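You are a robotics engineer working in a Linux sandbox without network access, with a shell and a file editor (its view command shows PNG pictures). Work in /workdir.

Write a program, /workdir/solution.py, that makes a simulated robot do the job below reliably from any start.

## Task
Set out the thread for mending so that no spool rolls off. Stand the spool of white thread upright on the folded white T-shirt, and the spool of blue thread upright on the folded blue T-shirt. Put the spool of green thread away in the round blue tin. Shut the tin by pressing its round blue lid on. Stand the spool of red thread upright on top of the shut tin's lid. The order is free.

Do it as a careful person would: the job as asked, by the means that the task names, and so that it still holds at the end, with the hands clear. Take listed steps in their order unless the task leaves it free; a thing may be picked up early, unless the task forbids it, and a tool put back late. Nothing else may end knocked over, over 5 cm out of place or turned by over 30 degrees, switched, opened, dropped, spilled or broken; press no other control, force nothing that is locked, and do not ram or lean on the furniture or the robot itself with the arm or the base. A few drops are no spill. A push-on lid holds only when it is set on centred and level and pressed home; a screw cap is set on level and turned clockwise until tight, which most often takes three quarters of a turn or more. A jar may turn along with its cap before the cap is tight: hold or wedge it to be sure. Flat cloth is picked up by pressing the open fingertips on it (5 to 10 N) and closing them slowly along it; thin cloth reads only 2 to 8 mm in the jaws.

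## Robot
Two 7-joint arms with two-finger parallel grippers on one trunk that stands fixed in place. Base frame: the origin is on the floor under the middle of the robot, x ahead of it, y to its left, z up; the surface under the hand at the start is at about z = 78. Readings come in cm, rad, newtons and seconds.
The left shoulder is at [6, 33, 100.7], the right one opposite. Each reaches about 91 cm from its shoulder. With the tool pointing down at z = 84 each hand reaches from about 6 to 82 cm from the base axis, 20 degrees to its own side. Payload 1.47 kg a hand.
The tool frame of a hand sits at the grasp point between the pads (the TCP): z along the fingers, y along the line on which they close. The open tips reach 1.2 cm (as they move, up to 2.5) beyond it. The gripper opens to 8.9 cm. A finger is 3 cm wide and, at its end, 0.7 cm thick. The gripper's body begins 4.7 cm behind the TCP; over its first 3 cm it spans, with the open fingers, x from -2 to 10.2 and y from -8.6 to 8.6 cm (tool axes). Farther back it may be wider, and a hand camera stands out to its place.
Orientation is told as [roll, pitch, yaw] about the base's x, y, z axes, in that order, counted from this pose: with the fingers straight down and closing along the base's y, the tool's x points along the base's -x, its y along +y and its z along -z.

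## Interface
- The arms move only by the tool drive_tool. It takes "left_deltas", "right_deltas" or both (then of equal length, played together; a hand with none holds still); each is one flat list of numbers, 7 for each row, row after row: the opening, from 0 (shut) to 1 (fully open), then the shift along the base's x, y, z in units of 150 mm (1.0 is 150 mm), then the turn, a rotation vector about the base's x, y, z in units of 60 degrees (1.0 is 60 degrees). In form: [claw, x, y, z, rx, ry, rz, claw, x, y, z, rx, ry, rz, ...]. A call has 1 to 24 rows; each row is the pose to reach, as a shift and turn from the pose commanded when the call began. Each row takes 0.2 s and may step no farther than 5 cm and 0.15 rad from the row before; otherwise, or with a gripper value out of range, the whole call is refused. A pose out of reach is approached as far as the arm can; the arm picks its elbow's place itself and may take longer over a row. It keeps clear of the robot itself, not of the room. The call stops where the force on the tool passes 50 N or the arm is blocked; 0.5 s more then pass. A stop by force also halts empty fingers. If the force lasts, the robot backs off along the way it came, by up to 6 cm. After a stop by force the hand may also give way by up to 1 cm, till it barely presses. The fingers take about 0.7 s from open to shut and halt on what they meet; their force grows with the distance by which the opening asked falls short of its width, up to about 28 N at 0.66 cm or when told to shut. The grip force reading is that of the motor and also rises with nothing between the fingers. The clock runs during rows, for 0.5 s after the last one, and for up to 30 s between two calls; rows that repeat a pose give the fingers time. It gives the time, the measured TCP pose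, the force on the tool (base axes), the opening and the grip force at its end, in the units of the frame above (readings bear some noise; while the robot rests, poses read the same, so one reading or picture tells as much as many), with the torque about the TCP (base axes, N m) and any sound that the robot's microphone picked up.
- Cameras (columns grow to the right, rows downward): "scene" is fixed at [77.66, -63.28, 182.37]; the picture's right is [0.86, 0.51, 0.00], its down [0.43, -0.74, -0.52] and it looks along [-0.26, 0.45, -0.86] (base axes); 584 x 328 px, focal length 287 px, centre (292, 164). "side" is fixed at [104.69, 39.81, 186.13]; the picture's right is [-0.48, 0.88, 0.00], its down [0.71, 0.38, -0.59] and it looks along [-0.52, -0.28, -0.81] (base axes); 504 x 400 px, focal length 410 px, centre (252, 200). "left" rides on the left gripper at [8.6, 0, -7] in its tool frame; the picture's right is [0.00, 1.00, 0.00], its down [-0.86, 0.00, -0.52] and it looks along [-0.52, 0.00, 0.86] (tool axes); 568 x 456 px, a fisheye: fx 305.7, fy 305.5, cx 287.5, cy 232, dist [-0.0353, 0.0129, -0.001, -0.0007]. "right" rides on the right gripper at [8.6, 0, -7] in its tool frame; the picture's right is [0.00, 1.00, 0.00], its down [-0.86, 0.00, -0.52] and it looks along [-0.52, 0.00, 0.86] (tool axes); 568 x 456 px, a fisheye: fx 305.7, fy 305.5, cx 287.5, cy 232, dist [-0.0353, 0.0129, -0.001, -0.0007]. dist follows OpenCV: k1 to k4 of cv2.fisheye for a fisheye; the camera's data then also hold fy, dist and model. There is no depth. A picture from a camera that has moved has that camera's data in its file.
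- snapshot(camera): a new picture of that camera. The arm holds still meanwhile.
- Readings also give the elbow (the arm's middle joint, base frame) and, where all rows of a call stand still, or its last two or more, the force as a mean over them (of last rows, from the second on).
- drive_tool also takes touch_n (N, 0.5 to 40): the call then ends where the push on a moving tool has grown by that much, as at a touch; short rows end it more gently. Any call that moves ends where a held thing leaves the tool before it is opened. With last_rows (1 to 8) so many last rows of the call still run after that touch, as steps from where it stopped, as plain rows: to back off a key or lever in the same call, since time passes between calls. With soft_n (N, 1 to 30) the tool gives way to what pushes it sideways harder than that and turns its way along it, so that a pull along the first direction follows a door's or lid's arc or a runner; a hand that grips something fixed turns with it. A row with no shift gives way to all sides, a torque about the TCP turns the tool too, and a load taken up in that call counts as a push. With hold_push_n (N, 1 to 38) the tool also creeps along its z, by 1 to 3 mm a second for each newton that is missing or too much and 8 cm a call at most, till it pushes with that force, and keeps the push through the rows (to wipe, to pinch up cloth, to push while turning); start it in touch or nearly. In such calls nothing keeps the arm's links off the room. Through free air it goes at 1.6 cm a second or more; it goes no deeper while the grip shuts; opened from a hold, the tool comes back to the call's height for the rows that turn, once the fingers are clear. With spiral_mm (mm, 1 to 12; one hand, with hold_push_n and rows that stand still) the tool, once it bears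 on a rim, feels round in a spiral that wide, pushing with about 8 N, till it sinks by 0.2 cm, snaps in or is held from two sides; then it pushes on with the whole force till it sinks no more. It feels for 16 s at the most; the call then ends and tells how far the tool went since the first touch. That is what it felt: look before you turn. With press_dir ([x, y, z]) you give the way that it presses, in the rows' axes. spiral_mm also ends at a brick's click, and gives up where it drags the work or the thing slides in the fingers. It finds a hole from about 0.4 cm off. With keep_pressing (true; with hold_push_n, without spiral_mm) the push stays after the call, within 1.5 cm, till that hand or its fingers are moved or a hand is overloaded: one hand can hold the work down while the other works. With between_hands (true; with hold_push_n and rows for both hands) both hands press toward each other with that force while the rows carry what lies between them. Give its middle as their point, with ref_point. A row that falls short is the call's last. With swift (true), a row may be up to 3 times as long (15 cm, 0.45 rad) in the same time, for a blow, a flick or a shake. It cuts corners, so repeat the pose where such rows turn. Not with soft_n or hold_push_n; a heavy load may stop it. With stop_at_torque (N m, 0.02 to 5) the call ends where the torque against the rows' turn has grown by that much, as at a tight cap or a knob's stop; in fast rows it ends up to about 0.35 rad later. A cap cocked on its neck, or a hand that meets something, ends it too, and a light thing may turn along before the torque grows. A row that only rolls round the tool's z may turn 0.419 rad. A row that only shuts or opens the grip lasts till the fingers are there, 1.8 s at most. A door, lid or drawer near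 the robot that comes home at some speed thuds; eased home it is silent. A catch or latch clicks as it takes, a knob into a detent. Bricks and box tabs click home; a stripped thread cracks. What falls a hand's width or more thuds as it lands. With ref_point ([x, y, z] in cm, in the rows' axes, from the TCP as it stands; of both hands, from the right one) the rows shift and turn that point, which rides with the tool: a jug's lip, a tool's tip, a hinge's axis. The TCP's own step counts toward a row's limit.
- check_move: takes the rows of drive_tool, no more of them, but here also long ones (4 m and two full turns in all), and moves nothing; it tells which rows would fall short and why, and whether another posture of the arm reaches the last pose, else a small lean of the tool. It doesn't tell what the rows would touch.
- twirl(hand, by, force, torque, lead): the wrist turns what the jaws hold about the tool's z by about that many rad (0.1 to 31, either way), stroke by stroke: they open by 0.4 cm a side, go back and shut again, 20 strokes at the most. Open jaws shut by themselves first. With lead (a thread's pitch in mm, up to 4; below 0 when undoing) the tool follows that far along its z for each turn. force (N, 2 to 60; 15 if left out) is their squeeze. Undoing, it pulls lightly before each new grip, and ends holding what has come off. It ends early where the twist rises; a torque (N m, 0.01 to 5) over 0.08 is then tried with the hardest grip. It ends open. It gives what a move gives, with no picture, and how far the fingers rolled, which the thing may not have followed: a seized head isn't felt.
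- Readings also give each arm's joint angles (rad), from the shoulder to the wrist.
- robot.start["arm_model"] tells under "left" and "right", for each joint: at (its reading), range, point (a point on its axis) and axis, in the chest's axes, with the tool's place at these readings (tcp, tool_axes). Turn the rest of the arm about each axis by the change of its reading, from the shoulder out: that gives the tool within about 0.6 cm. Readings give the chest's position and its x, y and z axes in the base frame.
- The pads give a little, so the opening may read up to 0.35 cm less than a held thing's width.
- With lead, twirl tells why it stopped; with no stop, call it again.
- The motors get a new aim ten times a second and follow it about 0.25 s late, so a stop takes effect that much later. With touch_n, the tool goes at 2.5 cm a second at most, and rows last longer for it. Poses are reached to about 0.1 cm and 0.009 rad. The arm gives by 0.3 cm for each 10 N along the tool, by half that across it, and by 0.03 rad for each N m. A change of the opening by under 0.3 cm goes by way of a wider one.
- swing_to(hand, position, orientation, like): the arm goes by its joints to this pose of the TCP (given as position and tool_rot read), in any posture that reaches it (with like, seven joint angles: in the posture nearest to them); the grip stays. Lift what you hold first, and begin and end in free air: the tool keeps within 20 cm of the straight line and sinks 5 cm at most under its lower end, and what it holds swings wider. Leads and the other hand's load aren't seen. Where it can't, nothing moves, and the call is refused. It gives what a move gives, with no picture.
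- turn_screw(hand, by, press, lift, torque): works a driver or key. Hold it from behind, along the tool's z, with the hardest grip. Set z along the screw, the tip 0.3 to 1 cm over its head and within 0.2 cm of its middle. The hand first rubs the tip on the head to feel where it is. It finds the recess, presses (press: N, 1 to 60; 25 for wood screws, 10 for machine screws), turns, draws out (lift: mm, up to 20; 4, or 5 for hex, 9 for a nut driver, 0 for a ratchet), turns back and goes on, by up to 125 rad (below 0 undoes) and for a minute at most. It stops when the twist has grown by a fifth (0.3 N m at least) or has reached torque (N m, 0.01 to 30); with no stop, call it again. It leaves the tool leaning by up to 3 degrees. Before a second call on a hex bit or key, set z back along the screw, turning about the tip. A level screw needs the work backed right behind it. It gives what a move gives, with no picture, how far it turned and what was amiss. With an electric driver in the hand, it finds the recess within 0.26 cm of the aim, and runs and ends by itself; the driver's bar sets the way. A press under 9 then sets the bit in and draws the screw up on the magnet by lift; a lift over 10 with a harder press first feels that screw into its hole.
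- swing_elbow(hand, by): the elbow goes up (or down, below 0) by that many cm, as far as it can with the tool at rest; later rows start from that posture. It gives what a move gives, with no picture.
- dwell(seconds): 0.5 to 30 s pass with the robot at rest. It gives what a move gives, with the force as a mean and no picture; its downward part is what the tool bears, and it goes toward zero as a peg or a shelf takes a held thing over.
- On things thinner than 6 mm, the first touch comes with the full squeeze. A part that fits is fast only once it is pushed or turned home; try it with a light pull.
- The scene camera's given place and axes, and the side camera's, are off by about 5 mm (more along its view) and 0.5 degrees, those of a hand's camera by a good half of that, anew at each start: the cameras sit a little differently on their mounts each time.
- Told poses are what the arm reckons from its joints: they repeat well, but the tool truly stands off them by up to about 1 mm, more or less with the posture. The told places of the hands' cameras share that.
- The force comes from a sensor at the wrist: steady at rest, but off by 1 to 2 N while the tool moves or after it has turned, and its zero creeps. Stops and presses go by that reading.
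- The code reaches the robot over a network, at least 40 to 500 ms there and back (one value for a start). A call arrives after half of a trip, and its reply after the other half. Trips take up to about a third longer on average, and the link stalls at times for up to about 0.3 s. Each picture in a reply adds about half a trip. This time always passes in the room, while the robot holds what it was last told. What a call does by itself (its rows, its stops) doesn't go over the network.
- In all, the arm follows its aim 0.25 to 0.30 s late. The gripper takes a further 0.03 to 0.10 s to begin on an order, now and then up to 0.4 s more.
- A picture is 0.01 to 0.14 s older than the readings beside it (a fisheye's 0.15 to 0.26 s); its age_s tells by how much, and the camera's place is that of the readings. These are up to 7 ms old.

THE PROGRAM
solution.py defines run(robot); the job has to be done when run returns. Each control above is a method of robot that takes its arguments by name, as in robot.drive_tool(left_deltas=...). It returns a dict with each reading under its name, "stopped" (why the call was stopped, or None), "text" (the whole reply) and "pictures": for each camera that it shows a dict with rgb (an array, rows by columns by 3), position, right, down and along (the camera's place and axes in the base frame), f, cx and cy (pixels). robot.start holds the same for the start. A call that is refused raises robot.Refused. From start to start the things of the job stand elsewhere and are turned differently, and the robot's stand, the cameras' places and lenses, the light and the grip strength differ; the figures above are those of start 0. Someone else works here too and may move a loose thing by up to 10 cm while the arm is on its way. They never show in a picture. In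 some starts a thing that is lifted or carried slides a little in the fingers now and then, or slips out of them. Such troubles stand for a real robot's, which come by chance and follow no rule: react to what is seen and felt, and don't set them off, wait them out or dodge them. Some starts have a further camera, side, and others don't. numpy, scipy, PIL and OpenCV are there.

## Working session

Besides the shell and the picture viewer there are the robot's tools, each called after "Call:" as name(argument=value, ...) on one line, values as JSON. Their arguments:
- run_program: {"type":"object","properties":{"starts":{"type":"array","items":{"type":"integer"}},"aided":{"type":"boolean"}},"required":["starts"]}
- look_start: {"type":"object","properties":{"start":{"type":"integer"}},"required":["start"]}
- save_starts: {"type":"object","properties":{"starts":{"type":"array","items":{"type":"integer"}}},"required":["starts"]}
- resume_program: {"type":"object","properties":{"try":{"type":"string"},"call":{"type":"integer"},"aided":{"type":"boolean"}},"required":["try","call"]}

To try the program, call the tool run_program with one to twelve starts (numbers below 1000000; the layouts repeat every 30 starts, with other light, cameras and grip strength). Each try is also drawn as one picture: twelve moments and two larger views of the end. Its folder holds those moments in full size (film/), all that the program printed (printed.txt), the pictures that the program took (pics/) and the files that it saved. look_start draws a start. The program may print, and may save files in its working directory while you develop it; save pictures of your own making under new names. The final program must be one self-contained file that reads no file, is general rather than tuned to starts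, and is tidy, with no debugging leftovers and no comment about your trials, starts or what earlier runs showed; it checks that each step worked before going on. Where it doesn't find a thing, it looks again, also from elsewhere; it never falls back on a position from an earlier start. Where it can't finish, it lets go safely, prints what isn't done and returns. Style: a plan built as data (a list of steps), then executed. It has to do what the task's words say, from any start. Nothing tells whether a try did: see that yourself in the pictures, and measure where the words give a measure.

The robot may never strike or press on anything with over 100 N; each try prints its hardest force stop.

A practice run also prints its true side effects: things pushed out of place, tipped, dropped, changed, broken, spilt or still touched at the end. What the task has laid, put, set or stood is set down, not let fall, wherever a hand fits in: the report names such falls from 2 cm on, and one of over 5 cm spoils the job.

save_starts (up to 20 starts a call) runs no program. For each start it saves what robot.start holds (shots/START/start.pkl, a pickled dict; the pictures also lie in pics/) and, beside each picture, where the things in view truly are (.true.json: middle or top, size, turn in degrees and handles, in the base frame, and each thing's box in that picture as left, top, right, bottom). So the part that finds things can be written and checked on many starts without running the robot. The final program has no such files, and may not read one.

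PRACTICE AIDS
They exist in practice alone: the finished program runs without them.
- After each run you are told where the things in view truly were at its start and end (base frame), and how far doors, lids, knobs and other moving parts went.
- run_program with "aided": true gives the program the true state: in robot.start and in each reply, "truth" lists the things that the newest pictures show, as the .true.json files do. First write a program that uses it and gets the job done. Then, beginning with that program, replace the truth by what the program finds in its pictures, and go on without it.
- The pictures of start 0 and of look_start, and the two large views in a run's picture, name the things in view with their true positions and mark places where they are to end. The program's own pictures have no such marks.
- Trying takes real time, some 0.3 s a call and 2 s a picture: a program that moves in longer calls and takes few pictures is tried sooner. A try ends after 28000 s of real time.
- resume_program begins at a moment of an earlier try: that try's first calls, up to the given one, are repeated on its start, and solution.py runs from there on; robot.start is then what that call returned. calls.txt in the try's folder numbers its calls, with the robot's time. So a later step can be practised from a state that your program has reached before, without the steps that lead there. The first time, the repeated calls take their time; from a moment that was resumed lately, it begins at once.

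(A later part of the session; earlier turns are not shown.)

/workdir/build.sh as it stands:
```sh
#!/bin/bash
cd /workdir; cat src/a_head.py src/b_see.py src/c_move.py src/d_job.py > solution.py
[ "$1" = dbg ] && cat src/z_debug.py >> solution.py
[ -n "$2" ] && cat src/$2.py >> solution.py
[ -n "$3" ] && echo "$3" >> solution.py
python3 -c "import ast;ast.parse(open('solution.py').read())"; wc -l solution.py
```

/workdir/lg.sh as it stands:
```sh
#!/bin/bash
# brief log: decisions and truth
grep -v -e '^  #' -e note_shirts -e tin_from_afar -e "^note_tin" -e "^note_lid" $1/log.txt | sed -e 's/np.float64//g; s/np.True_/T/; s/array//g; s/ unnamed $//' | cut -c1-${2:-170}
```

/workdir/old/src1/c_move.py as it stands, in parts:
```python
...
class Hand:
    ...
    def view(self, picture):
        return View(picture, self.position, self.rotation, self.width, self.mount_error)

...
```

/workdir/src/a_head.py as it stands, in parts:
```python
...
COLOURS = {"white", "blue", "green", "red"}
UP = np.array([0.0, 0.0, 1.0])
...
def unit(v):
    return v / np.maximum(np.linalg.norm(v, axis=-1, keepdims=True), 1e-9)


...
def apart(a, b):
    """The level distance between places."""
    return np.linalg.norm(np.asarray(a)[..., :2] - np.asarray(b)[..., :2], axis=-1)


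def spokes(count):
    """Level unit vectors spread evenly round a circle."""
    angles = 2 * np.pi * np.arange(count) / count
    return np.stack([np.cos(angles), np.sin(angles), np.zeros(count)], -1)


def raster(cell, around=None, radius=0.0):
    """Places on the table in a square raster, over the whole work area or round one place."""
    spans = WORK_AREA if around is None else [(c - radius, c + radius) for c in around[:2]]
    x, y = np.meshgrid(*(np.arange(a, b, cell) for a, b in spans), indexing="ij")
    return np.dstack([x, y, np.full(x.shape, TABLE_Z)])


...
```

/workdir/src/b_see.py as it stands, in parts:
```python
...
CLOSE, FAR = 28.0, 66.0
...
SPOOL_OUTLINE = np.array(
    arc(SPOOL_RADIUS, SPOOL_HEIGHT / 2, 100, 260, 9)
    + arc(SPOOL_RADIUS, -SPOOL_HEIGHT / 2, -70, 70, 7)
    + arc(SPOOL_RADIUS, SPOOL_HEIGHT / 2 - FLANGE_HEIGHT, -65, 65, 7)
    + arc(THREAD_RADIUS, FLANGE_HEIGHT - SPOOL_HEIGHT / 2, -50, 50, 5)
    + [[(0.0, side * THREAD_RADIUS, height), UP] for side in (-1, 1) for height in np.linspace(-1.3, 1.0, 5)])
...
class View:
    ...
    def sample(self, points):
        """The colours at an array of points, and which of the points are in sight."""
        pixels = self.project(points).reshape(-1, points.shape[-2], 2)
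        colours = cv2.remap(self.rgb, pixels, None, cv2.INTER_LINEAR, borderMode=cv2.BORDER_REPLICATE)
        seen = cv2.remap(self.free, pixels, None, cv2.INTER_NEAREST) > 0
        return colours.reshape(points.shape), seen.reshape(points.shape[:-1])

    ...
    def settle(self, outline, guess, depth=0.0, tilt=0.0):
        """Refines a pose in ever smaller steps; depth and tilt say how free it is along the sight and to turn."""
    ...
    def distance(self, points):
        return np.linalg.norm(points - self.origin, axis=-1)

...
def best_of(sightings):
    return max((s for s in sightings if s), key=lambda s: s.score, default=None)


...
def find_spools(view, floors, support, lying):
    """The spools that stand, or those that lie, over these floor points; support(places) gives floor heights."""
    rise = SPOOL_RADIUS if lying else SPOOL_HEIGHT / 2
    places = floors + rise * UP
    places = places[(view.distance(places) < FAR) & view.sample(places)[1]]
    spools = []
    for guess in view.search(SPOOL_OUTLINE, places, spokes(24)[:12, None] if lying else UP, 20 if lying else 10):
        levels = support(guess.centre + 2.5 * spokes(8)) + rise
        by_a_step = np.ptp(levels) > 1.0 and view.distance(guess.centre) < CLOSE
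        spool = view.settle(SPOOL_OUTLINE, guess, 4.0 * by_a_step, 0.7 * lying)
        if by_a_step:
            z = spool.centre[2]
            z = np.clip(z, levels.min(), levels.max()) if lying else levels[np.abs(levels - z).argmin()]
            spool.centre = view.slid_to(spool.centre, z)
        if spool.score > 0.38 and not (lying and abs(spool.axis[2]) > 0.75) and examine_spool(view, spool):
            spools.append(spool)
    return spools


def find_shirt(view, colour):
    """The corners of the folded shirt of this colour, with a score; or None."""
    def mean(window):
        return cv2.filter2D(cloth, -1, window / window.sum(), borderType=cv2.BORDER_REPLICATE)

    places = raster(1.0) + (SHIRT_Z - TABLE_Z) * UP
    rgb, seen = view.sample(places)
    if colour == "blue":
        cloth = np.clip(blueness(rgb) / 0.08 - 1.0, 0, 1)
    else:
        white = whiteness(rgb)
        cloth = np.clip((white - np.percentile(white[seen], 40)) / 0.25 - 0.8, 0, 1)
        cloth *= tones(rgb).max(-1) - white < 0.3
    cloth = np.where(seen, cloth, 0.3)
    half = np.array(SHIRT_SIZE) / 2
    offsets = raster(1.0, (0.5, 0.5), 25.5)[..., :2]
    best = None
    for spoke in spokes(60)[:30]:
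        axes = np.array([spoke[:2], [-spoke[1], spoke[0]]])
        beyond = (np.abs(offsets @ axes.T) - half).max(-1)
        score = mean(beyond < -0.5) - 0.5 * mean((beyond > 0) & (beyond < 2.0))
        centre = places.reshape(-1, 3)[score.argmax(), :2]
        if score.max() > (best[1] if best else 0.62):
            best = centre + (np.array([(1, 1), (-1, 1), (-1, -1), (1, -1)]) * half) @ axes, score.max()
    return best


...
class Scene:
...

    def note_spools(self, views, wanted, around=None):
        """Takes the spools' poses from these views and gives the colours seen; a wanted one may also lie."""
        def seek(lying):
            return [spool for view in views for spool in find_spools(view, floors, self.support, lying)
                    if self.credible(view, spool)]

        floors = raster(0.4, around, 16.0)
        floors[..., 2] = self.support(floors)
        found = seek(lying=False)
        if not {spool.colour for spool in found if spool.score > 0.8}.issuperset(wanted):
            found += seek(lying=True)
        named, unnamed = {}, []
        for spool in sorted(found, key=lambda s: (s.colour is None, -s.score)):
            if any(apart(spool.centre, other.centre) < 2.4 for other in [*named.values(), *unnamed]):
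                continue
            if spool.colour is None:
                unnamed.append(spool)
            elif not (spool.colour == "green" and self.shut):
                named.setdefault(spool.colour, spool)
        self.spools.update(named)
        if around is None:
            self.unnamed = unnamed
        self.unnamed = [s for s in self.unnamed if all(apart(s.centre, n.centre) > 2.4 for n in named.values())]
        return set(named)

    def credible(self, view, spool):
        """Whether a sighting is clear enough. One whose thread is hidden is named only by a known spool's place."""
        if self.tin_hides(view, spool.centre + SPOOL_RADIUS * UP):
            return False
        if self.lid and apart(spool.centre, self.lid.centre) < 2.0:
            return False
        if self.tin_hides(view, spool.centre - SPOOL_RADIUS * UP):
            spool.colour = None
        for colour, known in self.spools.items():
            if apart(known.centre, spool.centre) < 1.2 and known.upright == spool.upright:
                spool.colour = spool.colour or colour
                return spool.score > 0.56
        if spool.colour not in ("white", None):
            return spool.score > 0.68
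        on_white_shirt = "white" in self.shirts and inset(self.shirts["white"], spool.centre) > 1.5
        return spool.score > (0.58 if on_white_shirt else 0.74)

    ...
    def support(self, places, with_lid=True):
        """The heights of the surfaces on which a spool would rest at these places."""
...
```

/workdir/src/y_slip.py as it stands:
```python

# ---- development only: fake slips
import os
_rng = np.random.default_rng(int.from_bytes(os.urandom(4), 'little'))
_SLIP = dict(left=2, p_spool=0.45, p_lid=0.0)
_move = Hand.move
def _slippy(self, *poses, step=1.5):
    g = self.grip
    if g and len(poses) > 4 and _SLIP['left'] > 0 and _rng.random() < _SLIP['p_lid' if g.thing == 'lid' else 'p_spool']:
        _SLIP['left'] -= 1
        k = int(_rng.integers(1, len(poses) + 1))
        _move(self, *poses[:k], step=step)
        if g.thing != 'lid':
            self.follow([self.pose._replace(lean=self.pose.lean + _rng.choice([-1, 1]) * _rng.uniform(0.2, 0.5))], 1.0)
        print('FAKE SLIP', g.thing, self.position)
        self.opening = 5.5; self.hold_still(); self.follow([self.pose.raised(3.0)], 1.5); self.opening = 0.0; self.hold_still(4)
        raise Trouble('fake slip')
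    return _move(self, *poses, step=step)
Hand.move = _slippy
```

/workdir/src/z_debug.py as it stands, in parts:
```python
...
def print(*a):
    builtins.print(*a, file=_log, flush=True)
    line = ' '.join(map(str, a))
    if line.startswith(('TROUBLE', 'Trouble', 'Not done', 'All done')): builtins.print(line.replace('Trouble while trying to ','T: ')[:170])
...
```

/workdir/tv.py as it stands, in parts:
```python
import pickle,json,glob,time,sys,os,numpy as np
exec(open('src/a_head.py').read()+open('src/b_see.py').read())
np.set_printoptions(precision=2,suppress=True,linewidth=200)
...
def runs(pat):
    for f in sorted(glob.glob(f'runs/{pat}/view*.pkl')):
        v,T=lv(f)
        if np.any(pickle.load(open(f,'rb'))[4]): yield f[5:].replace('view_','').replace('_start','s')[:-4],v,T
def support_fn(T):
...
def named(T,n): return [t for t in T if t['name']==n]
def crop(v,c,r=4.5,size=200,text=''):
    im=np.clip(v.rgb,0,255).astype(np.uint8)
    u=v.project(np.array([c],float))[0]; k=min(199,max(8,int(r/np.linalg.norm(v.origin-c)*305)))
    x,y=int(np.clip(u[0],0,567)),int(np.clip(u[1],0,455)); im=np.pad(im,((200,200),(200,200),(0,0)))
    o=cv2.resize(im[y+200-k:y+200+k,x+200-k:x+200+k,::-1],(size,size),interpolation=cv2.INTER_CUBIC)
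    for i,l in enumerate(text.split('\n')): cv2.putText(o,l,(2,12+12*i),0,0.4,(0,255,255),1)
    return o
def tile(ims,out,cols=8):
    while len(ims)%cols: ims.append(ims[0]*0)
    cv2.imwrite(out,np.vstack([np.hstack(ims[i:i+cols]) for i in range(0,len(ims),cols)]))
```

View /workdir/v/a.png

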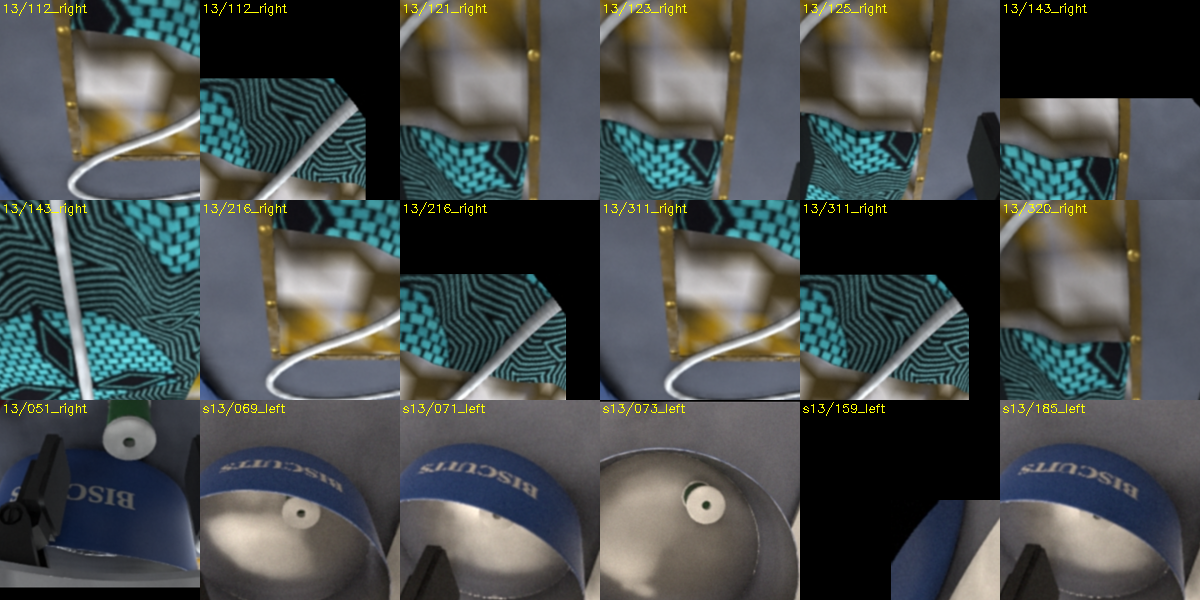

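```bash
cd /workdir && ./lg.sh runs/013_start14 200 | grep -n -A14 "FAKE" | head -60; ./lg.sh runs/013_start12 200 | grep -n -A10 "FAKE" | head -40
```

```text
10:FAKE SLIP white spool [45.96 38.71 86.12]
11-    TRUE spool[45.2, 38.1, 82.2]/0
12-Trouble while trying to stand the white spool on the white shirt: fake slip
13-note_spools 3.4s green[42.71  5.7  80.15]0.98 red[39.66 10.28 80.15]0.99 blue[ 42.72 -15.47  80.15]1.03
14-note_spools 0.1s white[45.19 38.07 82.15]0.86
15-choose_move 0.2s ('left', ([45.19, 38.07, 82.95]), (0.65), 0.0, 6.0, T, ([49., 49., 80.]), True)
16-note_spools 0.1s white[45.17 38.06 82.15]0.86
17-note_spools 0.1s white[44.97 37.89 82.15]0.81
18-    TRUE spool[45.1, 38.1, 82.2]/1
19-    TRUE spool[45.1, 38.1, 85.2]/1
20-    TRUE spool[49.0, 49.2, 85.2]/1
21-    TRUE spool[49.1, 49.3, 82.2]/1
22-    TRUE spool[49.1, 49.3, 82.2]/0
23-note_spools 0.5s white[48.95 49.11 82.15]0.76
24-note_spools 0.4s green[42.63  5.72 80.15]0.98 red[39.67 10.31 80.15]1.00 blue[ 42.7  -15.46  80.15]1.02
--
41:FAKE SLIP green spool [48.49  8.56 92.41]
42-    TRUE spool[53.1, 10.0, 80.5]/180
43-Trouble while trying to put the green spool in the tin: fake slip
44-note_spools 3.8s green[53.39  9.62 80.55]0.73 white[47.97 48.79 81.4 ][ 0.45  0.79 -0.42]0.60 red[40.25  9.95 80.15]1.00 blue[ 49.94 -38.05  82.15]0.95
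45-choose_move 0.2s ('left', ([47.97, 48.79, 83.14]), (3.84), 0.0, 5.800000000000001, False, ([46., 48., 80.]), False)
46-note_spools 0.2s white[49.05 49.1  82.15]0.90
47-choose_move 0.3s ('left', ([49.05, 49.1 , 82.95]), (0.65), 0.0, 6.0, T, ([49., 49., 80.]), True)
48-note_spools 0.7s white[49.03 49.26 82.15]0.75
49-note_spools 0.1s white[48.84 49.   82.15]0.85
50-    TRUE spool[49.0, 49.3, 82.2]/0
51-    TRUE spool[49.1, 49.3, 82.1]/0
52-note_spools 0.5s white[48.89 49.12 82.15]0.74
53-note_spools 4.5s green[53.33  9.73 80.55]0.76 white[47.87 48.72 81.4 ][-0.47 -0.76  0.44]0.76 red[40.23 10.   80.15]1.01 blue[ 49.97 -38.06  82.15]0.95
54-choose_move 0.2s ('left', ([46.97, 47.27, 83.86]), (0.66), -0.55, 6.0, True, ([46., 48., 80.]), False)
55-note_spools 0.1s white[48.76 48.91 82.15]0.95
10:FAKE SLIP white spool [40.89 22.01 87.32]
11-    TRUE spool[38.8, 16.6, 79.4]/90
12-    TRUE spool[53.3, 9.5, 2.2]/67
13-    TRUE spool[53.5, 10.2, 1.4]/90
14-Trouble while trying to stand the white spool on the white shirt: fake slip
15-note_spools 3.5s green[41.93  2.28 80.15]1.01 red[40.43  9.02 80.15]1.01 blue[ 41.03 -12.37  80.15]1.04 unnamed [43.74  4.57 79.4 ][-0.61 -0.61  0.52]0.83
16-note_spools 0.6s red[40.5   9.16 80.15]1.05 unnamed [43.74  4.57 79.4 ][-0.61 -0.61  0.52]0.83
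17-note_spools 0.5s green[42.08  2.37 80.15]1.04 red[40.62  9.25 80.15]1.08 blue[ 40.88 -12.39  80.15]1.06 unnamed [43.74  4.57 79.4 ][-0.61 -0.61  0.52]0.83
18-note_spools 0.6s red[40.51  9.21 80.15]1.09 green[42.02  2.34 80.15]1.06 unnamed [43.74  4.57 79.4 ][-0.61 -0.61  0.52]0.83
19-note_spools 0.6s  unnamed [43.74  4.57 79.4 ][-0.61 -0.61  0.52]0.83
20-note_spools 0.6s  unnamed [43.74  4.57 79.4 ][-0.61 -0.61  0.52]0.83
```

```bash
cd /workdir && cat ts8.py; ls t*.py; grep -h "TRUE" runs/0*/log.txt | grep -o "spool\[[^]]*\]/\(8[5-9]\|9[0-9]\)" | sort | uniq -c | head -40
```

```text
exec(open('tv.py').read())
import itertools
data=list(itertools.chain(starts(range(0,20,2)),*[runs(p) for p in sys.argv[2:]]))[::int(sys.argv[1])]
print(len(data))
tr={}; fa=[]; t0=time.time(); low=[]
for name,v,T in data:
    sup=support_fn(T); fl=raster(0.4); fl[...,2]=sup(fl)
    S=named(T,'thread spool')
    found=find_spools(v,fl,sup,False)
    for t in S:
        c=np.array(t['centre'])
        if t.get('tilt',0)>5 or abs(sup(c)+2.15-c[2])>0.4 or np.linalg.norm(v.tcp-c)<2.5 or v.distance(c)>FAR or not v.sample(c+spokes(8)[None]*2.5)[1].all(): continue
        m=[f for f in found if apart(f.centre,c)<1.2]
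        k=('ww' if c[1]>30 and c[2]>82 else 'tin' if abs(c[2]-80.55)<0.1 else 'col','close' if v.distance(c)<30 else 'far')
        sc=max([f.score for f in m],default=0); tr.setdefault(k,[]).append(sc)
        if sc<0.7 and k!=('ww','far'): low.append(crop(v,c,5,160,'%s\n%s %.2f'%(name,k,sc)))
    for f in found:
        if all(apart(f.centre,t['centre'])>3 for t in S): fa.append((round(float(f.score),2),name,f.centre,f.colour,v))
for k in sorted(tr): print('  ',k,len(tr[k]),np.percentile(tr[k],[0,5,25,50,100]))
fa.sort(key=lambda x:-x[0])
for f in fa[:16]: print(f[:4])
tile(low[:24]+[crop(f[4],f[2],5,160,'FALSE %.2f %s'%(f[0],f[3])) for f in fa[:16]],'v/low.png',8)
t13.py
t2.py
t3.py
t4.py
t5.py
t6.py
t7.py
t8.py
t_see.py
ts1.py
ts10.py
ts11.py
ts12.py
ts2.py
ts3.py
ts4.py
ts5.py
ts6.py
ts7.py
ts8.py
ts9.py
tv.py
      1 spool[38.8, 16.6, 79.4]/90
      1 spool[41.6, -44.6, 81.4]/90
      1 spool[41.8, 50.2, 81.4]/90
      1 spool[42.9, -32.9, 81.4]/90
      1 spool[44.7, -45.3, 81.4]/90
      1 spool[44.7, -45.4, 81.4]/90
      1 spool[44.7, 40.9, 81.4]/90
      1 spool[45.7, 56.4, 81.4]/90
      1 spool[45.9, -11.9, 81.1]/92
      1 spool[46.0, -34.1, 81.4]/90
      1 spool[48.8, 47.0, 81.4]/90
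      1 spool[50.7, -36.4, 81.4]/90
      1 spool[53.5, 10.2, 1.4]/90
      1 spool[58.3, -17.6, 81.0]/94
      1 spool[65.8, -18.4, 79.4]/91
      1 spool[68.6, -22.2, 79.4]/91
```

```bash
cd /workdir && python3 - <<'E'
import re
p='src/b_see.py'; s=open(p).read()
s=s.replace("""        spool = view.settle(SPOOL_OUTLINE, guess, 4.0 * by_a_step, 0.7 * lying)
""","""        spool = view.settle(SPOOL_OUTLINE, guess, 4.0 * by_a_step, 0.7 * lying * np.array([1, 1, by_a_step]))
""")
open(p,'w').write(s)
E
cat > ts13.py <<'E'
exec(open('tv.py').read())
import itertools
data=list(itertools.chain(*[runs(p) for p in sys.argv[2:]]))
hasly=lambda T:any(60<t.get('tilt',0)<120 and t['centre'][2]<83 and t['centre'][2]>70 for t in named(T,'thread spool'))
data=[d for d in data if hasly(d[2])]+[d for d in data if not hasly(d[2])][::int(sys.argv[1])]
print(len(data))
tr=[]; fa=[]; ims=[]
for name,v,T in data:
    sup=support_fn(T); fl=raster(0.4); fl[...,2]=sup(fl)
    S=named(T,'thread spool')
    if not S and not T: continue
    found=find_spools(v,fl,sup,True)
    for t in S:
        c=np.array(t['centre'])
        if not 60<t.get('tilt',0)<120 or c[2]>83 or np.linalg.norm(v.tcp-c)<2.5 or v.distance(c)>FAR or not v.sample(c+spokes(8)[None]*2.5)[1].all(): continue
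        m=best_of([f for f in found if apart(f.centre,c)<1.2])
        tr.append((name,c,round(float(v.distance(c))),m and round(float(m.score),2),m and m.colour))
    for f in found:
        if all(apart(f.centre,t['centre'])>1.2 or not 60<t.get('tilt',0)<120 for t in S): fa.append((round(float(f.score),2),name,f.centre,f.colour,min([apart(f.centre,t['centre']) for t in S]+[99]).__round__(1),v))
for t in tr: print(t)
fa.sort(key=lambda x:-x[0])
for f in fa[:24]: print(f[:5])
tile([crop(f[5],f[2],5,160,'FALSE %.2f %s'%(f[0],f[3])) for f in fa[:24]],'v/low.png',8)
E
time python3 ts13.py 12 '0*' 2>&1 | sed 's/np.float64//; s/array//' | tail -70
```

```text
real	1m14.719s
user	0m2.824s
sys	0m25.182s
```

```bash
cd /workdir && python3 - <<'E'
s=open('ts13.py').read()
a=s.index('data=list'); b=s.index('tr=[]')
s=s[:a]+"""hasly=lambda T:any(60<t.get('tilt',0)<120 and 70<t['centre'][2]<83 for t in named(T,'thread spool'))
data=(d for i,d in enumerate(itertools.chain(*[runs(p) for p in sys.argv[2:]])) if hasly(d[2]) or i%int(sys.argv[1])==0)
"""+s[b:]
s=s.replace(".__round__(1),v))",".__round__(1),crop(v,f.centre,5,160,'FALSE %.2f %s'%(f.score,f.colour)) if f.score>0.6 else None))").replace("tile([crop(f[5],f[2],5,160,'FALSE %.2f %s'%(f[0],f[3])) for f in fa[:24]]","tile([f[5] for f in fa[:24] if f[5] is not None]")
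open('ts13.py','w').write(s)
E
du -sh runs; time python3 ts13.py 8 '0*' 2>&1 | sed 's/np.float64//; s/array//' | tail -70
```

```text
2.1G	runs
('008s0/157_left', ([48.8, 47. , 81.4]), 22, 0.84, 'white')
('008s0/157_left', ([45.7, 56.4, 81.4]), 23, 0.89, 'green')
('008s0/160_left', ([48.8, 47. , 81.4]), 20, 0.7, 'white')
('008s0/160_left', ([45.7, 56.4, 81.4]), 16, 0.83, 'green')
('008s0/168_right', ([ 46. , -34.1,  81.4]), 18, 0.88, 'blue')
('008s0/168_right', ([ 44.7, -45.4,  81.4]), 18, 0.82, 'red')
('008s0/171_right', ([ 46. , -34.1,  81.4]), 21, 0.86, 'blue')
('008s0/171_right', ([ 44.7, -45.4,  81.4]), 22, 0.92, 'red')
('008s0/174_right', ([ 46. , -34.1,  81.4]), 19, 1.04, 'blue')
('008s0/174_right', ([ 44.7, -45.4,  81.4]), 15, 0.94, 'red')
('008s1/026_left', ([41.8, 50.2, 81.4]), 22, 0.92, 'green')
('008s1/028_left', ([41.8, 50.2, 81.4]), 19, 0.88, 'green')
('008s1/048_right', ([ 41.6, -44.6,  81.4]), 22, 0.91, 'red')
('008s1/050_right', ([ 41.6, -44.6,  81.4]), 20, 0.94, 'red')
('008s1/068_right', ([ 42.9, -32.9,  81.4]), 22, 0.8, 'blue')
('008s1/070_right', ([ 42.9, -32.9,  81.4]), 20, 0.87, 'blue')
('008s1/070_right', ([ 41.6, -44.6,  81.4]), 27, 0.93, 'red')
('008s1/076_left', ([41.8, 50.2, 81.4]), 40, 0.9, 'green')
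('008s1/090_left', ([44.7, 40.9, 81.4]), 22, 0.81, 'white')
('008s1/092_left', ([44.7, 40.9, 81.4]), 20, 0.87, 'white')
('008s1/098_left', ([44.7, 40.9, 81.4]), 46, 0.56, 'white')
('008s1/098_left', ([41.8, 50.2, 81.4]), 50, 0.67, 'green')
('008s1/099_right', ([ 42.9, -32.9,  81.4]), 43, 0.71, 'blue')
('008s1/099_right', ([ 41.6, -44.6,  81.4]), 47, 0.79, 'red')
('008s1/103_left', ([44.7, 40.9, 81.4]), 19, 0.82, 'white')
('008s1/106_left', ([44.7, 40.9, 81.4]), 23, 0.79, 'white')
('008s1/106_left', ([41.8, 50.2, 81.4]), 28, 0.82, 'green')
('008s1/109_left', ([44.7, 40.9, 81.4]), 16, 0.81, 'white')
('008s1/109_left', ([41.8, 50.2, 81.4]), 20, 0.8, 'green')
('008s1/117_right', ([ 42.9, -32.9,  81.4]), 19, 0.87, 'blue')
('008s1/120_right', ([ 42.9, -32.9,  81.4]), 23, 0.84, 'blue')
('008s1/120_right', ([ 41.6, -44.6,  81.4]), 30, 0.91, 'red')
('008s1/123_right', ([ 42.9, -32.9,  81.4]), 17, 0.84, 'blue')
('008s1/123_right', ([ 41.6, -44.6,  81.4]), 22, 0.92, 'red')
('008s1/131_left', ([44.7, 40.9, 81.4]), 18, 1.02, 'white')
('008s1/131_left', ([41.8, 50.2, 81.4]), 19, 0.72, 'green')
('008s1/134_left', ([44.7, 40.9, 81.4]), 22, 0.86, 'white')
('008s1/134_left', ([41.8, 50.2, 81.4]), 23, 0.84, 'green')
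('008s1/137_left', ([44.7, 40.9, 81.4]), 19, 0.82, 'white')
('008s1/137_left', ([41.8, 50.2, 81.4]), 16, 0.81, 'green')
('008s1/145_right', ([ 42.9, -32.9,  81.4]), 19, 0.91, 'blue')
('008s1/145_right', ([ 41.6, -44.6,  81.4]), 19, 0.84, 'red')
('008s1/148_right', ([ 42.9, -32.9,  81.4]), 22, 0.86, 'blue')
('008s1/148_right', ([ 41.6, -44.6,  81.4]), 23, 0.94, 'red')
('008s1/151_right', ([ 42.9, -32.9,  81.4]), 21, 1.08, 'blue')
('008s1/151_right', ([ 41.6, -44.6,  81.4]), 16, 0.93, 'red')
(0.85, '007s0/081_right', ([ 50.15, -40.  ,  81.4 ]), 'white', (0.9))
(0.8, '007s0/075_left', ([ 59.65, -18.59,  79.4 ]), 'blue', (1.7))
(0.78, '007s4/012_right', ([ 35.11, -15.81,  79.4 ]), None, (4.4))
(0.77, '006s5/035_right', ([43.23,  5.79, 79.4 ]), None, (5.0))
(0.76, '006s4/030_left', ([ 33.66, -14.61,  79.4 ]), 'white', (2.9))
(0.76, '012s6/137_right', ([ 55.98, -47.12,  81.4 ]), 'blue', (4.2))
(0.75, '012s10/032_right', ([40.51,  4.95, 79.4 ]), None, (4.7))
(0.75, '012s2/098_right', ([ 44.61, -23.4 ,  80.51]), None, (2.1))
(0.74, '007s9/006_left', ([44.57, -6.05, 79.4 ]), 'blue', (2.7))
(0.74, '013s12/236_right', ([ 47.49, -42.38,  81.4 ]), 'blue', (5.0))
(0.73, '006s4/030_left', ([ 34.74, -15.93,  79.4 ]), None, (4.4))
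(0.73, '007s4/077_right', ([43.82,  1.52, 79.4 ]), 'white', (1.1))
(0.73, '011s1/026_right', ([ 41.03, -19.1 ,  79.4 ]), None, (4.2))
(0.73, '012s3/003_left', ([42.83, -3.3 , 79.4 ]), None, (3.5))
(0.73, '013s12/357_right', ([ 47.58, -42.49,  81.4 ]), 'blue', (5.0))
(0.72, '007s0/081_right', ([45.55,  2.79, 79.4 ]), 'white', (0.7))
(0.72, '009s1/026_left', ([ 36.93, -14.85,  79.4 ]), 'red', (2.7))
(0.72, '012s10/003_left', ([41.84, -9.1 , 79.4 ]), None, (4.3))
(0.7, '006s4/030_left', ([33.51, -6.03, 79.4 ]), 'white', (2.4))
(0.7, '011s1/026_right', ([39.09,  4.25, 79.4 ]), None, (4.6))
(0.7, '012s10/003_left', ([40.89, -3.01, 79.4 ]), None, (2.7))
(0.69, '005s0/006_left', ([ 40.69, -15.54,  79.4 ]), None, (4.5))
(0.69, '007s0/075_left', ([35.08, -7.84, 79.4 ]), 'white', (14.3))
(0.69, '007s9/111_right', ([ 31.51, -11.05,  79.4 ]), 'white', (24.6))
real	6m26.061s
user	11m17.286s
sys	0m3.584s
```

```bash
cd /workdir && python3 - <<'E'
p='src/b_see.py'; s=open(p).read()
a=s.index("    def note_spools(self, views"); b=s.index("    def credible(")
s=s[:a]+'''    def note_spools(self, views, wanted, around=None):
        """Takes the spools' poses from these views and gives the colours seen; a wanted one may also lie."""
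        def seek(lying):
            return [(spool, view) for view in views for spool in find_spools(view, floors, self.support, lying)
                    if self.credible(view, spool)]

        floors = raster(0.4, around, 16.0)
        floors[..., 2] = self.support(floors)
        found = seek(lying=False)
        if not {spool.colour for spool, _ in found if spool.score > 0.8}.issuperset(wanted):
            found += seek(lying=True)
        spools = distinct(found)
        lost = COLOURS - {spool.colour for spool in spools} - set(self.spools)
        named = {}
        for spool in spools:
            if spool.colour is None and spool.upright and spool.score > 0.9 and len(lost) == 1:
                spool.colour = lost.pop()
            if spool.colour in (COLOURS if spool.upright else wanted) and not (spool.colour == "green" and self.shut):
                named.setdefault(spool.colour, spool)
        self.spools.update(named)
        self.unnamed = [spool for spool in (spools if around is None else self.unnamed) if spool.colour is None
                        and all(apart(spool.centre, other.centre) > 2.4 for other in named.values())]
        return set(named)

'''+s[b:]
s=s.replace("return spool.score > (0.58 if on_white_shirt else 0.74)","return spool.score > (0.58 if on_white_shirt else 0.8)")
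s=s.replace('''def find_shirt(view, colour):''','''def distinct(found):
    """The best sighting of each spool, out of (sighting, view) pairs. A standing spool may also seem to lie."""
    kept = []
    for spool, view in sorted(found, key=lambda pair: -pair[0].score):
        line = UP if spool.upright else unit(view.origin - spool.centre)
        same = next((s for s in kept if np.linalg.norm(np.cross(s.centre - spool.centre, line)) < 2.4), None)
        if same is None:
            kept.append(spool)
        elif same.upright == spool.upright:
            same.colour = same.colour or spool.colour
    return kept


def find_shirt(view, colour):''')
open(p,'w').write(s)
E
./build.sh dbg y_slip "_SLIP.update(p_lid=0.8,p_spool=0,left=1)"; sed -n 1,12p src/y_slip.py >/dev/null
```

```text
1508 solution.py
```

Call:
run_program(starts=[16,17,18,19], aided=true)

```text
start 16: the program ran to its end; ended at 215 s after 114 calls; force stops 0; side effects: none; picture: runs/014_start16/film.png
truly, at the start (base frame, cm): thread spool middle [36.8, 18.1, 80.1], turned 6.0 degrees; folded t-shirt middle [48.9, 48.9, 79.0], turned -177.0 degrees; thread spool middle [34.6, -12.7, 80.1], turned -160.0 degrees; folded t-shirt middle [46.0, -33.0, 79.0], turned 0.0 degrees; thread spool middle [36.0, 11.0, 80.1], turned -90.0 degrees; sewing tin middle [51.0, 17.5, 82.2], turned -90.0 degrees; thread spool middle [34.5, -0.9, 80.1], turned -128.0 degrees; lid middle [51.0, -4.5, 79.7], turned -90.0 degrees
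truly, at the end (base frame, cm): thread spool middle [49.0, 47.9, 82.2], turned 48.0 degrees; folded t-shirt middle [48.9, 48.9, 79.0], turned -177.0 degrees; thread spool middle [46.0, -32.9, 82.2], turned -120.0 degrees; folded t-shirt middle [46.0, -33.0, 79.0], turned 0.0 degrees; thread spool middle [51.1, 17.4, 80.5], turned -72.0 degrees; sewing tin middle [51.2, 17.4, 82.2], turned -90.0 degrees; thread spool middle [54.9, 17.3, 89.1], turned -97.0 degrees; lid middle [51.2, 17.4, 86.8], turned -90.0 degrees
truly, parts that move: iron's heat dial turns from 0 (shut) to 270 (open) degrees: 0 at the start, 0 to 0 on the way, 0 at the end; iron's steam burst button slides from 0 (shut) to 3 (open) mm: -0 at the start, -0 to -0 on the way, -0 at the end; iron's spray button slides from 0 (shut) to 3 (open) mm: -0 at the start, -0 to -0 on the way, -0 at the end; iron's steam slider slides from 0 (shut) to 8 (open) mm: 0 at the start, 0 to 0 on the way, 0 at the end; iron's filler flap turns from 0 (shut) to 100 (open) degrees: -0 at the start, -0 to -0 on the way, -0 at the end
All done.

start 17: the program ran to its end; ended at 291 s after 153 calls; force stops 0; side effects: none; picture: runs/014_start17/film.png
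truly, at the start (base frame, cm): thread spool middle [35.1, 20.3, 80.1], turned -112.0 degrees; folded t-shirt middle [46.5, 41.0, 79.0], turned 0.0 degrees; thread spool middle [35.3, -15.5, 80.1], turned 52.0 degrees; folded t-shirt middle [46.0, -38.0, 79.0], turned 0.0 degrees; thread spool middle [37.1, -6.1, 80.1], turned -24.0 degrees; sewing tin middle [51.0, 12.5, 82.2], turned -90.0 degrees; thread spool middle [36.8, 11.8, 80.1], turned 50.0 degrees; lid middle [51.0, -9.5, 79.7], turned -90.0 degrees
truly, at the end (base frame, cm): thread spool middle [47.0, 40.0, 82.2], turned -78.0 degrees; folded t-shirt middle [46.5, 41.0, 79.0], turned 0.0 degrees; thread spool middle [46.0, -38.0, 82.2], turned 15.0 degrees; folded t-shirt middle [46.0, -38.0, 79.0], turned 0.0 degrees; thread spool middle [51.0, 12.4, 80.5], turned 3.0 degrees; sewing tin middle [51.0, 12.5, 82.2], turned -90.0 degrees; thread spool middle [36.8, 11.8, 80.1], turned 50.0 degrees; lid middle [51.0, -9.5, 79.7], turned -9.0 degrees
truly, parts that move: iron's heat dial turns from 0 (shut) to 270 (open) degrees: 0 at the start, 0 to 0 on the way, 0 at the end; iron's steam burst button slides from 0 (shut) to 3 (open) mm: -0 at the start, -0 to -0 on the way, -0 at the end; iron's spray button slides from 0 (shut) to 3 (open) mm: -0 at the start, -0 to -0 on the way, -0 at the end; iron's filler flap turns from 0 (shut) to 100 (open) degrees: -0 at the start, -0 to -0 on the way, -0 at the end; iron's steam slider slides from 0 (shut) to 8 (open) mm: 0 at the start, 0 to 0 on the way, 0 at the end
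T: press the lid on the tin: fake slip
T: press the lid on the tin: the left hand didn't arrive (it fell short)
T: survey the table: the left hand didn't arrive (it fell short)
T: survey the table: the left hand didn't arrive (it fell short)
T: press the lid on the tin: the left hand didn't arrive (it fell short)
T: survey the table: the left hand didn't arrive (it fell short)
T: press the lid on the tin: the left hand didn't arrive (it fell short)
T: survey the table: the left hand didn't arrive (it fell short)
T: survey the table: the left hand didn't arrive (it fell short)
T: survey the table: the left hand didn't arrive (it fell short)
Not done: press the lid on the tin; stand the red spool on the shut tin's lid; see that the spools still stand

start 18: the program ran to its end; ended at 386 s after 183 calls; force stops 0; side effects: none; picture: runs/014_start18/film.png
truly, at the start (base frame, cm): thread spool middle [34.1, 19.3, 80.1], turned 141.0 degrees; folded t-shirt middle [46.5, 41.0, 79.0], turned 0.0 degrees; thread spool middle [34.6, -11.7, 80.1], turned -84.0 degrees; folded t-shirt middle [42.7, -41.1, 79.0], turned -179.0 degrees; thread spool middle [33.4, 8.6, 80.1], turned -46.0 degrees; sewing tin middle [51.0, 12.5, 82.2], turned -90.0 degrees; thread spool middle [36.7, -19.0, 80.1], turned 31.0 degrees; lid middle [51.0, -9.5, 79.7], turned -90.0 degrees
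truly, at the end (base frame, cm): thread spool middle [46.1, 41.0, 82.2], turned 88.0 degrees; folded t-shirt middle [46.5, 41.0, 79.0], turned 0.0 degrees; thread spool middle [42.1, -40.0, 82.2], turned -132.0 degrees; folded t-shirt middle [42.7, -41.1, 79.0], turned -179.0 degrees; thread spool middle [51.1, 12.4, 80.5], turned -29.0 degrees; sewing tin middle [51.1, 12.5, 82.2], turned -90.0 degrees; thread spool middle [54.8, 12.6, 89.1], turned 116.0 degrees; lid middle [51.1, 12.5, 86.8], turned 167.0 degrees
truly, parts that move: iron's heat dial turns from 0 (shut) to 270 (open) degrees: 0 at the start, 0 to 0 on the way, 0 at the end; iron's steam burst button slides from 0 (shut) to 3 (open) mm: -0 at the start, -0 to -0 on the way, -0 at the end; iron's spray button slides from 0 (shut) to 3 (open) mm: -0 at the start, -0 to -0 on the way, -0 at the end; iron's steam slider slides from 0 (shut) to 8 (open) mm: 0 at the start, 0 to 0 on the way, 0 at the end; iron's filler flap turns from 0 (shut) to 100 (open) degrees: -0 at the start, -0 to -0 on the way, -0 at the end
T: press the lid on the tin: fake slip
T: stand the red spool on the shut tin's lid: the right hand doesn't hold the red spool (any more)
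All done.

start 19: the program ran to its end; ended at 317 s after 164 calls; force stops 0; side effects: none; picture: runs/014_start19/film.png
truly, at the start (base frame, cm): thread spool middle [38.8, 17.0, 80.1], turned -58.0 degrees; folded t-shirt middle [51.5, 46.0, 79.0], turned 0.0 degrees; thread spool middle [40.1, -10.8, 80.1], turned -101.0 degrees; folded t-shirt middle [51.0, -33.0, 79.0], turned 0.0 degrees; thread spool middle [39.3, 9.2, 80.1], turned 83.0 degrees; sewing tin middle [56.0, 17.5, 82.2], turned -90.0 degrees; thread spool middle [38.4, 1.4, 80.1], turned -88.0 degrees; lid middle [56.0, -4.5, 79.7], turned -90.0 degrees
truly, at the end (base frame, cm): thread spool middle [52.0, 45.0, 82.2], turned -24.0 degrees; folded t-shirt middle [51.5, 46.0, 79.0], turned 0.0 degrees; thread spool middle [50.1, -33.1, 82.2], turned -135.0 degrees; folded t-shirt middle [51.0, -33.0, 79.0], turned 0.0 degrees; thread spool middle [56.1, 17.4, 80.5], turned 101.0 degrees; sewing tin middle [56.2, 17.5, 82.2], turned -90.0 degrees; thread spool middle [59.4, 19.3, 89.1], turned -58.0 degrees; lid middle [56.2, 17.5, 86.8], turned 2.0 degrees
truly, parts that move: iron's heat dial turns from 0 (shut) to 270 (open) degrees: 0 at the start, 0 to 0 on the way, 0 at the end; iron's steam burst button slides from 0 (shut) to 3 (open) mm: -0 at the start, -0 to -0 on the way, -0 at the end; iron's spray button slides from 0 (shut) to 3 (open) mm: -0 at the start, -0 to -0 on the way, -0 at the end; iron's filler flap turns from 0 (shut) to 100 (open) degrees: -0 at the start, -0 to -0 on the way, -0 at the end
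T: press the lid on the tin: fake slip
All done.
```

```bash
cd /workdir; n=$(grep -n "FAKE" runs/014_start17/log.txt | cut -d: -f1); tail -n +$((n-4)) runs/014_start17/log.txt | sed -e 's/np.float64//g; s/array//g' | grep -v -e note_shirts -e snapshot | cut -c1-190 | head -60
```

```text
  #79 l t154.7 n9 [51.06, -9.55, 90.97] [0.002, 0.0, 0.223] F [0.3, -0.1, -1.2] w 2.04 q2,7 0.709 -2.452 
    TRUE lid[51.0, -9.6, 88.2]/0
  #80 l t157.6 n11 [51.03, 4.67, 92.5] [-0.002, 0.0, 0.22] F [0.0, -0.1, -1.1] w 2.04 q2,7 0.401 -2.62 
    TRUE lid[51.0, 4.7, 89.8]/0
FAKE SLIP lid [51.03  4.67 92.5 ]
  #81 l t159.1 n2 [51.04, 4.65, 92.5] [-0.002, 0.0, 0.22] F [0.3, -0.2, 0.0] w 5.44 q2,7 0.401 -2.62 
    TRUE lid[50.8, -2.7, 84.3]/28
  #82 l t160.4 n3 [51.07, 4.69, 95.47] [-0.002, -0.002, 0.22] F [-0.1, -0.2, -0.3] w 5.44 q2,7 0.377 -2.604 
  #83 l t162.3 n4 [51.07, 4.69, 95.46] [-0.002, 0.0, 0.22] F [0.3, -0.2, -0.1] w 0.0 q2,7 0.377 -2.604 
Trouble while trying to press the lid on the tin: fake slip
  #84 l t163.9 n2 [51.07, 4.69, 95.46] [-0.002, 0.0, 0.22] F [-0.2, -0.4, 0.0] w 4.85 q2,7 0.377 -2.604 
  #85 l t165.6 n5 [51.08, 4.65, 98.5] [-0.002, 0.0, 0.22] F [0.1, 0.1, 0.5] w 4.85 q2,7 0.344 -2.578 
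  #86 l t168.1 n9 [36.01, 23.97, 112.98] [0.002, -0.004, 0.096] F [0.1, -0.2, 0.3] w 8.84 q2,7 -0.77 -2.236 
  #87 r t170.4 n8 [35.98, -23.96, 112.99] [-0.003, -0.003, -0.101] F [-0.1, -0.3, 0.4] w 8.87 q2,7 -0.581 -2.519 
note_tin 0.5s (([50.47, 12.74, 86.5 ]), [0.69, 0.66])
note_lid 1.5s [50.89 -2.66 84.16][ 0.02 -0.44  0.9 ]0.87
note_spools 0.5s green[51.14 12.32 80.55]0.85 blue[ 45.82 -37.94  82.15]0.98 red[36.94 11.58 80.15]1.05 unnamed 
  #90 l t176.1 n8 [29.95, 44.0, 109.97] [0.0, 0.002, 0.803] F [0.6, -0.7, -1.4] w 8.84 q2,7 -1.112 -1.965 
  #91 r t179.9 n15 [50.91, -3.91, 92.61] [0.004, 0.449, -1.529] F [-0.5, -0.7, -0.6] w 5.2 q2,7 0.162 -1.583 
note_lid 0.3s [50.75 -2.62 84.15][ 0.   -0.46  0.89]0.88
  #93 r t182.6 n7 [50.86, -3.76, 89.68] [0.005, 0.449, -1.527] F [0.1, 0.2, -0.1] w 5.2 q2,7 0.209 -1.641 
note_lid 0.3s [50.69 -2.65 84.09][-0.01 -0.46  0.89]0.88
tin_from_afar [(([1.4, 0.6]), 0.3), (([ -0.2, -13. ]), 0.28)]
  #96 r t185.9 n8 [50.76, -3.88, 86.59] [-0.002, 0.456, -1.536] F [-0.2, -0.1, -0.1] w 5.2 q2,7 0.26 -1.712 
  #97 r t187.4 n2 [50.81, -3.92, 86.76] [0.0, 0.454, -1.538] F [0.7, -0.6, 3.2] w 2.12 q2,7 0.258 -1.707 
    TRUE lid[50.8, -2.7, 84.2]/28
  #98 r t190.1 n8 [50.7, -3.92, 91.57] [-0.007, 0.452, -1.541] F [-0.1, -0.1, -1.1] w 2.12 q2,7 0.173 -1.593 
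    TRUE lid[50.7, -2.7, 89.1]/28
  #99 r t193.9 n15 [50.97, -9.53, 92.6] [0.002, 0.005, -0.17] F [0.6, 0.7, -0.6] w 2.12 q2,7 0.173 -2.543 
    TRUE lid[51.0, -9.5, 89.8]/3
  #100 r t197.5 n14 [51.06, -9.53, 86.1] [0.002, 0.005, -0.161] F [0.1, -0.1, -0.4] w 2.12 q2,7 0.267 -2.58 
    TRUE lid[51.1, -9.5, 83.3]/3
  #101 r t201.6 n19 [50.98, -9.49, 82.45] [-0.007, 0.0, -0.169] F [0.2, -0.6, -0.3] w 2.12 q2,7 0.337 -2.59 ['stopped in row 17 (right hand): the force on the tool changed by as much as was 
  #102 r t202.9 n2 [50.98, -9.49, 82.45] [-0.007, 0.0, -0.169] F [0.1, -0.6, -0.4] w 4.76 q2,7 0.337 -2.592 
  #103 r t204.6 n5 [50.95, -9.56, 85.42] [0.002, 0.003, -0.169] F [0.2, -0.1, -0.4] w 4.79 q2,7 0.278 -2.581 
  #104 r t207.1 n9 [50.99, -9.56, 97.03] [0.002, 0.003, -0.169] F [0.1, -0.4, -0.5] w 4.79 q2,7 0.131 -2.527 
  #105 r t209.4 n8 [35.99, -23.99, 112.97] [0.004, 0.0, -0.105] F [-0.1, -0.4, -0.5] w 8.87 q2,7 -0.569 -2.552 
  #106 l t211.8 n8 [35.95, 24.0, 113.04] [0.002, -0.002, 0.096] F [0.2, 0.2, 0.5] w 8.84 q2,7 -0.773 -2.232 
note_tin 0.4s (([50.69, 12.11, 86.5 ]), [0.8, 0.88])
note_lid 1.4s [50.95 -9.68 79.65]0.96
note_spools 0.4s green[51.18 12.29 80.55]0.87 blue[ 45.86 -37.98  82.15]0.96 red[36.98 11.59 80.15]1.04 unnamed 
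  #109 r t217.0 n8 [29.98, -43.93, 109.97] [-0.002, -0.003, -0.794] F [-0.3, 0.4, -0.8] w 8.87 q2,7 -0.866 -2.309 
  #110 l t221.1 n16 [50.76, 12.16, 93.13] [0.0, 0.007, 0.212] F [0.1, -0.1, 0.0] w 5.24 q2,7 -0.323 -2.243 
  #111 l t222.4 n3 [50.64, 12.06, 92.46] [0.002, -0.001, 0.211] F [-0.2, -0.1, 0.0] w 5.24 q2,7 -0.326 -2.227 
note_tin 0.4s (([51.  , 12.48, 86.5 ]), [0.93])
note_spools 0.1s green[51.04 12.54 80.55]0.93 red[37.43 11.71 80.15]0.57 unnamed 
  #113 l t226.0 n10 [50.95, -8.25, 94.17] [-0.007, -0.007, 0.229] F [0.0, 0.0, -0.2] w 5.24 q2,7 -1.105 -1.621 
  #114 l t226.9 n3 [51.04, -8.16, 94.19] [-0.007, -0.007, 0.227] F [-0.1, -0.1, -0.2] w 5.24 q2,7 -1.103 -1.625 
Trouble while trying to press the lid on the tin: the left hand didn't arrive (it fell short)
  #115 l t227.9 n3 [51.12, -8.15, 94.6] [-0.007, -0.007, 0.237] F [-0.1, -0.1, 0.0] w 5.24 q2,7 -1.098 -1.621 
  #116 l t228.8 n4 [51.14, -8.15, 94.83] [-0.007, -0.007, 0.235] F [0.0, -0.2, 0.1] w 5.24 q2,7 -1.096 -1.623 
Trouble while trying to survey the table: the left hand didn't arrive (it fell short)
  #117 l t229.7 n3 [51.17, -7.99, 95.13] [-0.007, -0.007, 0.235] F [0.1, -0.1, 0.0] w 5.24 q2,7 -1.091 -1.627 
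  #118 l t230.6 n3 [51.25, -7.96, 95.3] [-0.007, -0.007, 0.235] F [0.0, -0.2, -0.2] w 5.24 q2,7 -1.089 -1.63 
Trouble while trying to survey the table: the left hand didn't arrive (it fell short)
  #119 l t231.8 n3 [51.18, -7.72, 96.17] [-0.007, -0.007, 0.235] F [0.1, -0.2, -0.3] w 5.24 q2,7 -1.077 -1.634 
  #120 l t232.7 n2 [51.17, -7.76, 96.29] [-0.007, -0.007, 0.235] F [0.5, -0.3, 0.1] w 5.24 q2,7 -1.098 -1.627 
  #121 l t235.8 n12 [35.99, 24.04, 112.91] [0.005, 0.0, 0.108] F [0.0, 0.0, 0.1] w 8.87 q2,7 -1.19 -1.78 
  #122 r t238.1 n8 [36.05, -24.04, 113.03] [0.002, 0.0, -0.105] F [0.2, -0.4, -0.2] w 8.87 q2,7 -0.567 -2.55 
note_tin 0.4s (([50.72, 12.24, 86.5 ]), [0.76, 0.88])
```

```bash
cd /workdir && n=$(grep -n "FAKE" runs/014_start18/log.txt | cut -d: -f1); tail -n +$n runs/014_start18/log.txt | sed -e 's/np.float64//g; s/array//g' | grep -v -e note_shirts -e snapshot -e '^  #' -e tin_from| cut -c1-150 | head -70
```

```text
FAKE SLIP lid [50.9  10.97 92.48]
    TRUE lid[51.1, 10.7, 87.8]/8
Trouble while trying to press the lid on the tin: fake slip
note_tin 0.5s False
note_lid 1.6s [51.98 11.99 86.75]1.00
note_spools 0.5s blue[ 41.87 -39.79  82.15]1.01 white[46.09 41.05 82.15]0.71 red[ 36.66 -18.84  80.15]1.11 unnamed 
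note_lid 0.4s [50.87 10.76 87.66][ 0.01 -0.13  0.99]0.88
note_lid 0.3s [51.11 10.5  87.62][ 0.02 -0.13  0.99]0.88
note_lid 0.4s [51.04 10.46 87.6 ][ 0.01 -0.14  0.99]0.92
    TRUE lid[51.0, 10.7, 92.7]/7
    TRUE lid[51.1, -9.7, 89.9]/3
    TRUE lid[51.1, -9.6, 83.1]/4
    TRUE lid[51.1, -9.6, 79.7]/0
note_tin 0.5s (([50.65, 12.25, 86.5 ]), [0.73, 0.91])
note_lid 1.4s [51.   -9.58 79.65]0.99
note_spools 0.5s blue[ 41.85 -39.8   82.15]1.01 green[51.16 12.9  80.55]0.98 red[ 36.67 -18.85  80.15]1.10 unnamed 
note_tin 0.3s (([50.79, 12.56, 86.5 ]), [0.93])
note_spools 0.1s green[50.76 12.48 80.55]1.04 unnamed 
note_lid 0.3s [50.97 -9.62 79.65]0.95
note_lid 0.2s [50.96 -9.56 79.65]0.92
    TRUE lid[51.1, -9.6, 88.2]/0
    TRUE lid[51.0, 12.6, 90.1]/0
    TRUE spool[50.9, 12.5, 80.5]/0 lid[51.0, 12.6, 86.9]/0
    TRUE spool[51.1, 12.4, 80.5]/0 tin[51.1, 12.5, 82.2]/0 lid[51.1, 12.5, 86.8]/0
note_lid 1.6s [51.37 12.97 86.75]0.97
note_spools 0.5s blue[ 41.78 -39.8   82.15]1.00 red[ 36.67 -18.85  80.15]1.11 unnamed 
choose_move 0.7s ('right', ([ 36.67, -18.85,  80.95]), (1.57), 0.0, 6.0, np.True_, ([55.07, 12.97, 86.95]), True)
note_spools 0.2s red[ 36.73 -18.84  80.15]1.09 unnamed 
note_spools 0.2s red[ 36.7  -18.86  80.15]1.10 unnamed 
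    TRUE spool[36.8, -19.0, 80.2]/0
    TRUE spool[36.7, -19.0, 84.7]/0
    TRUE spool[46.0, -3.0, 88.6]/0
    TRUE spool[54.4, 11.8, 89.1]/0
Trouble while trying to stand the red spool on the shut tin's lid: the right hand doesn't hold the red spool (any more)
note_lid 1.7s [51.41 13.05 86.75]0.94
note_spools 0.6s blue[ 41.85 -39.8   82.15]1.02 red[54.15 11.83 89.1 ]1.01 unnamed 
choose_move 0.6s ('right', ([54.15, 11.83, 89.9 ]), (0.91), 0.0, 6.0, np.True_, ([55.11, 13.05, 86.95]), True)
note_spools 0.2s red[54.32 11.79 89.1 ]1.09 unnamed 
note_spools 0.2s red[54.34 11.74 89.1 ]1.10 unnamed 
    TRUE spool[54.4, 11.8, 93.7]/0
    TRUE spool[55.1, 13.1, 93.6]/0
note_lid 0.5s [51.01 12.53 86.75]0.93
    TRUE spool[54.7, 12.5, 92.6]/1
    TRUE spool[54.8, 12.5, 89.1]/0
    TRUE spool[54.8, 12.6, 89.1]/0
note_spools 0.2s red[54.72 12.46 89.1 ]1.09 unnamed 
note_lid 1.4s [51.34 12.87 86.75]0.93
note_spools 0.4s blue[ 41.87 -39.84  82.15]1.01 red[54.43 12.51 89.1 ]1.00 unnamed 
note_spools 0.7s white[45.95 40.93 82.15]0.76 unnamed 
note_lid 1.9s [51.33 12.93 86.75]0.93
note_spools 1.0s blue[ 41.87 -39.82  82.15]1.00 white[45.95 40.98 82.15]0.61 red[54.48 12.49 89.1 ]1.03 unnamed 
All done.
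```

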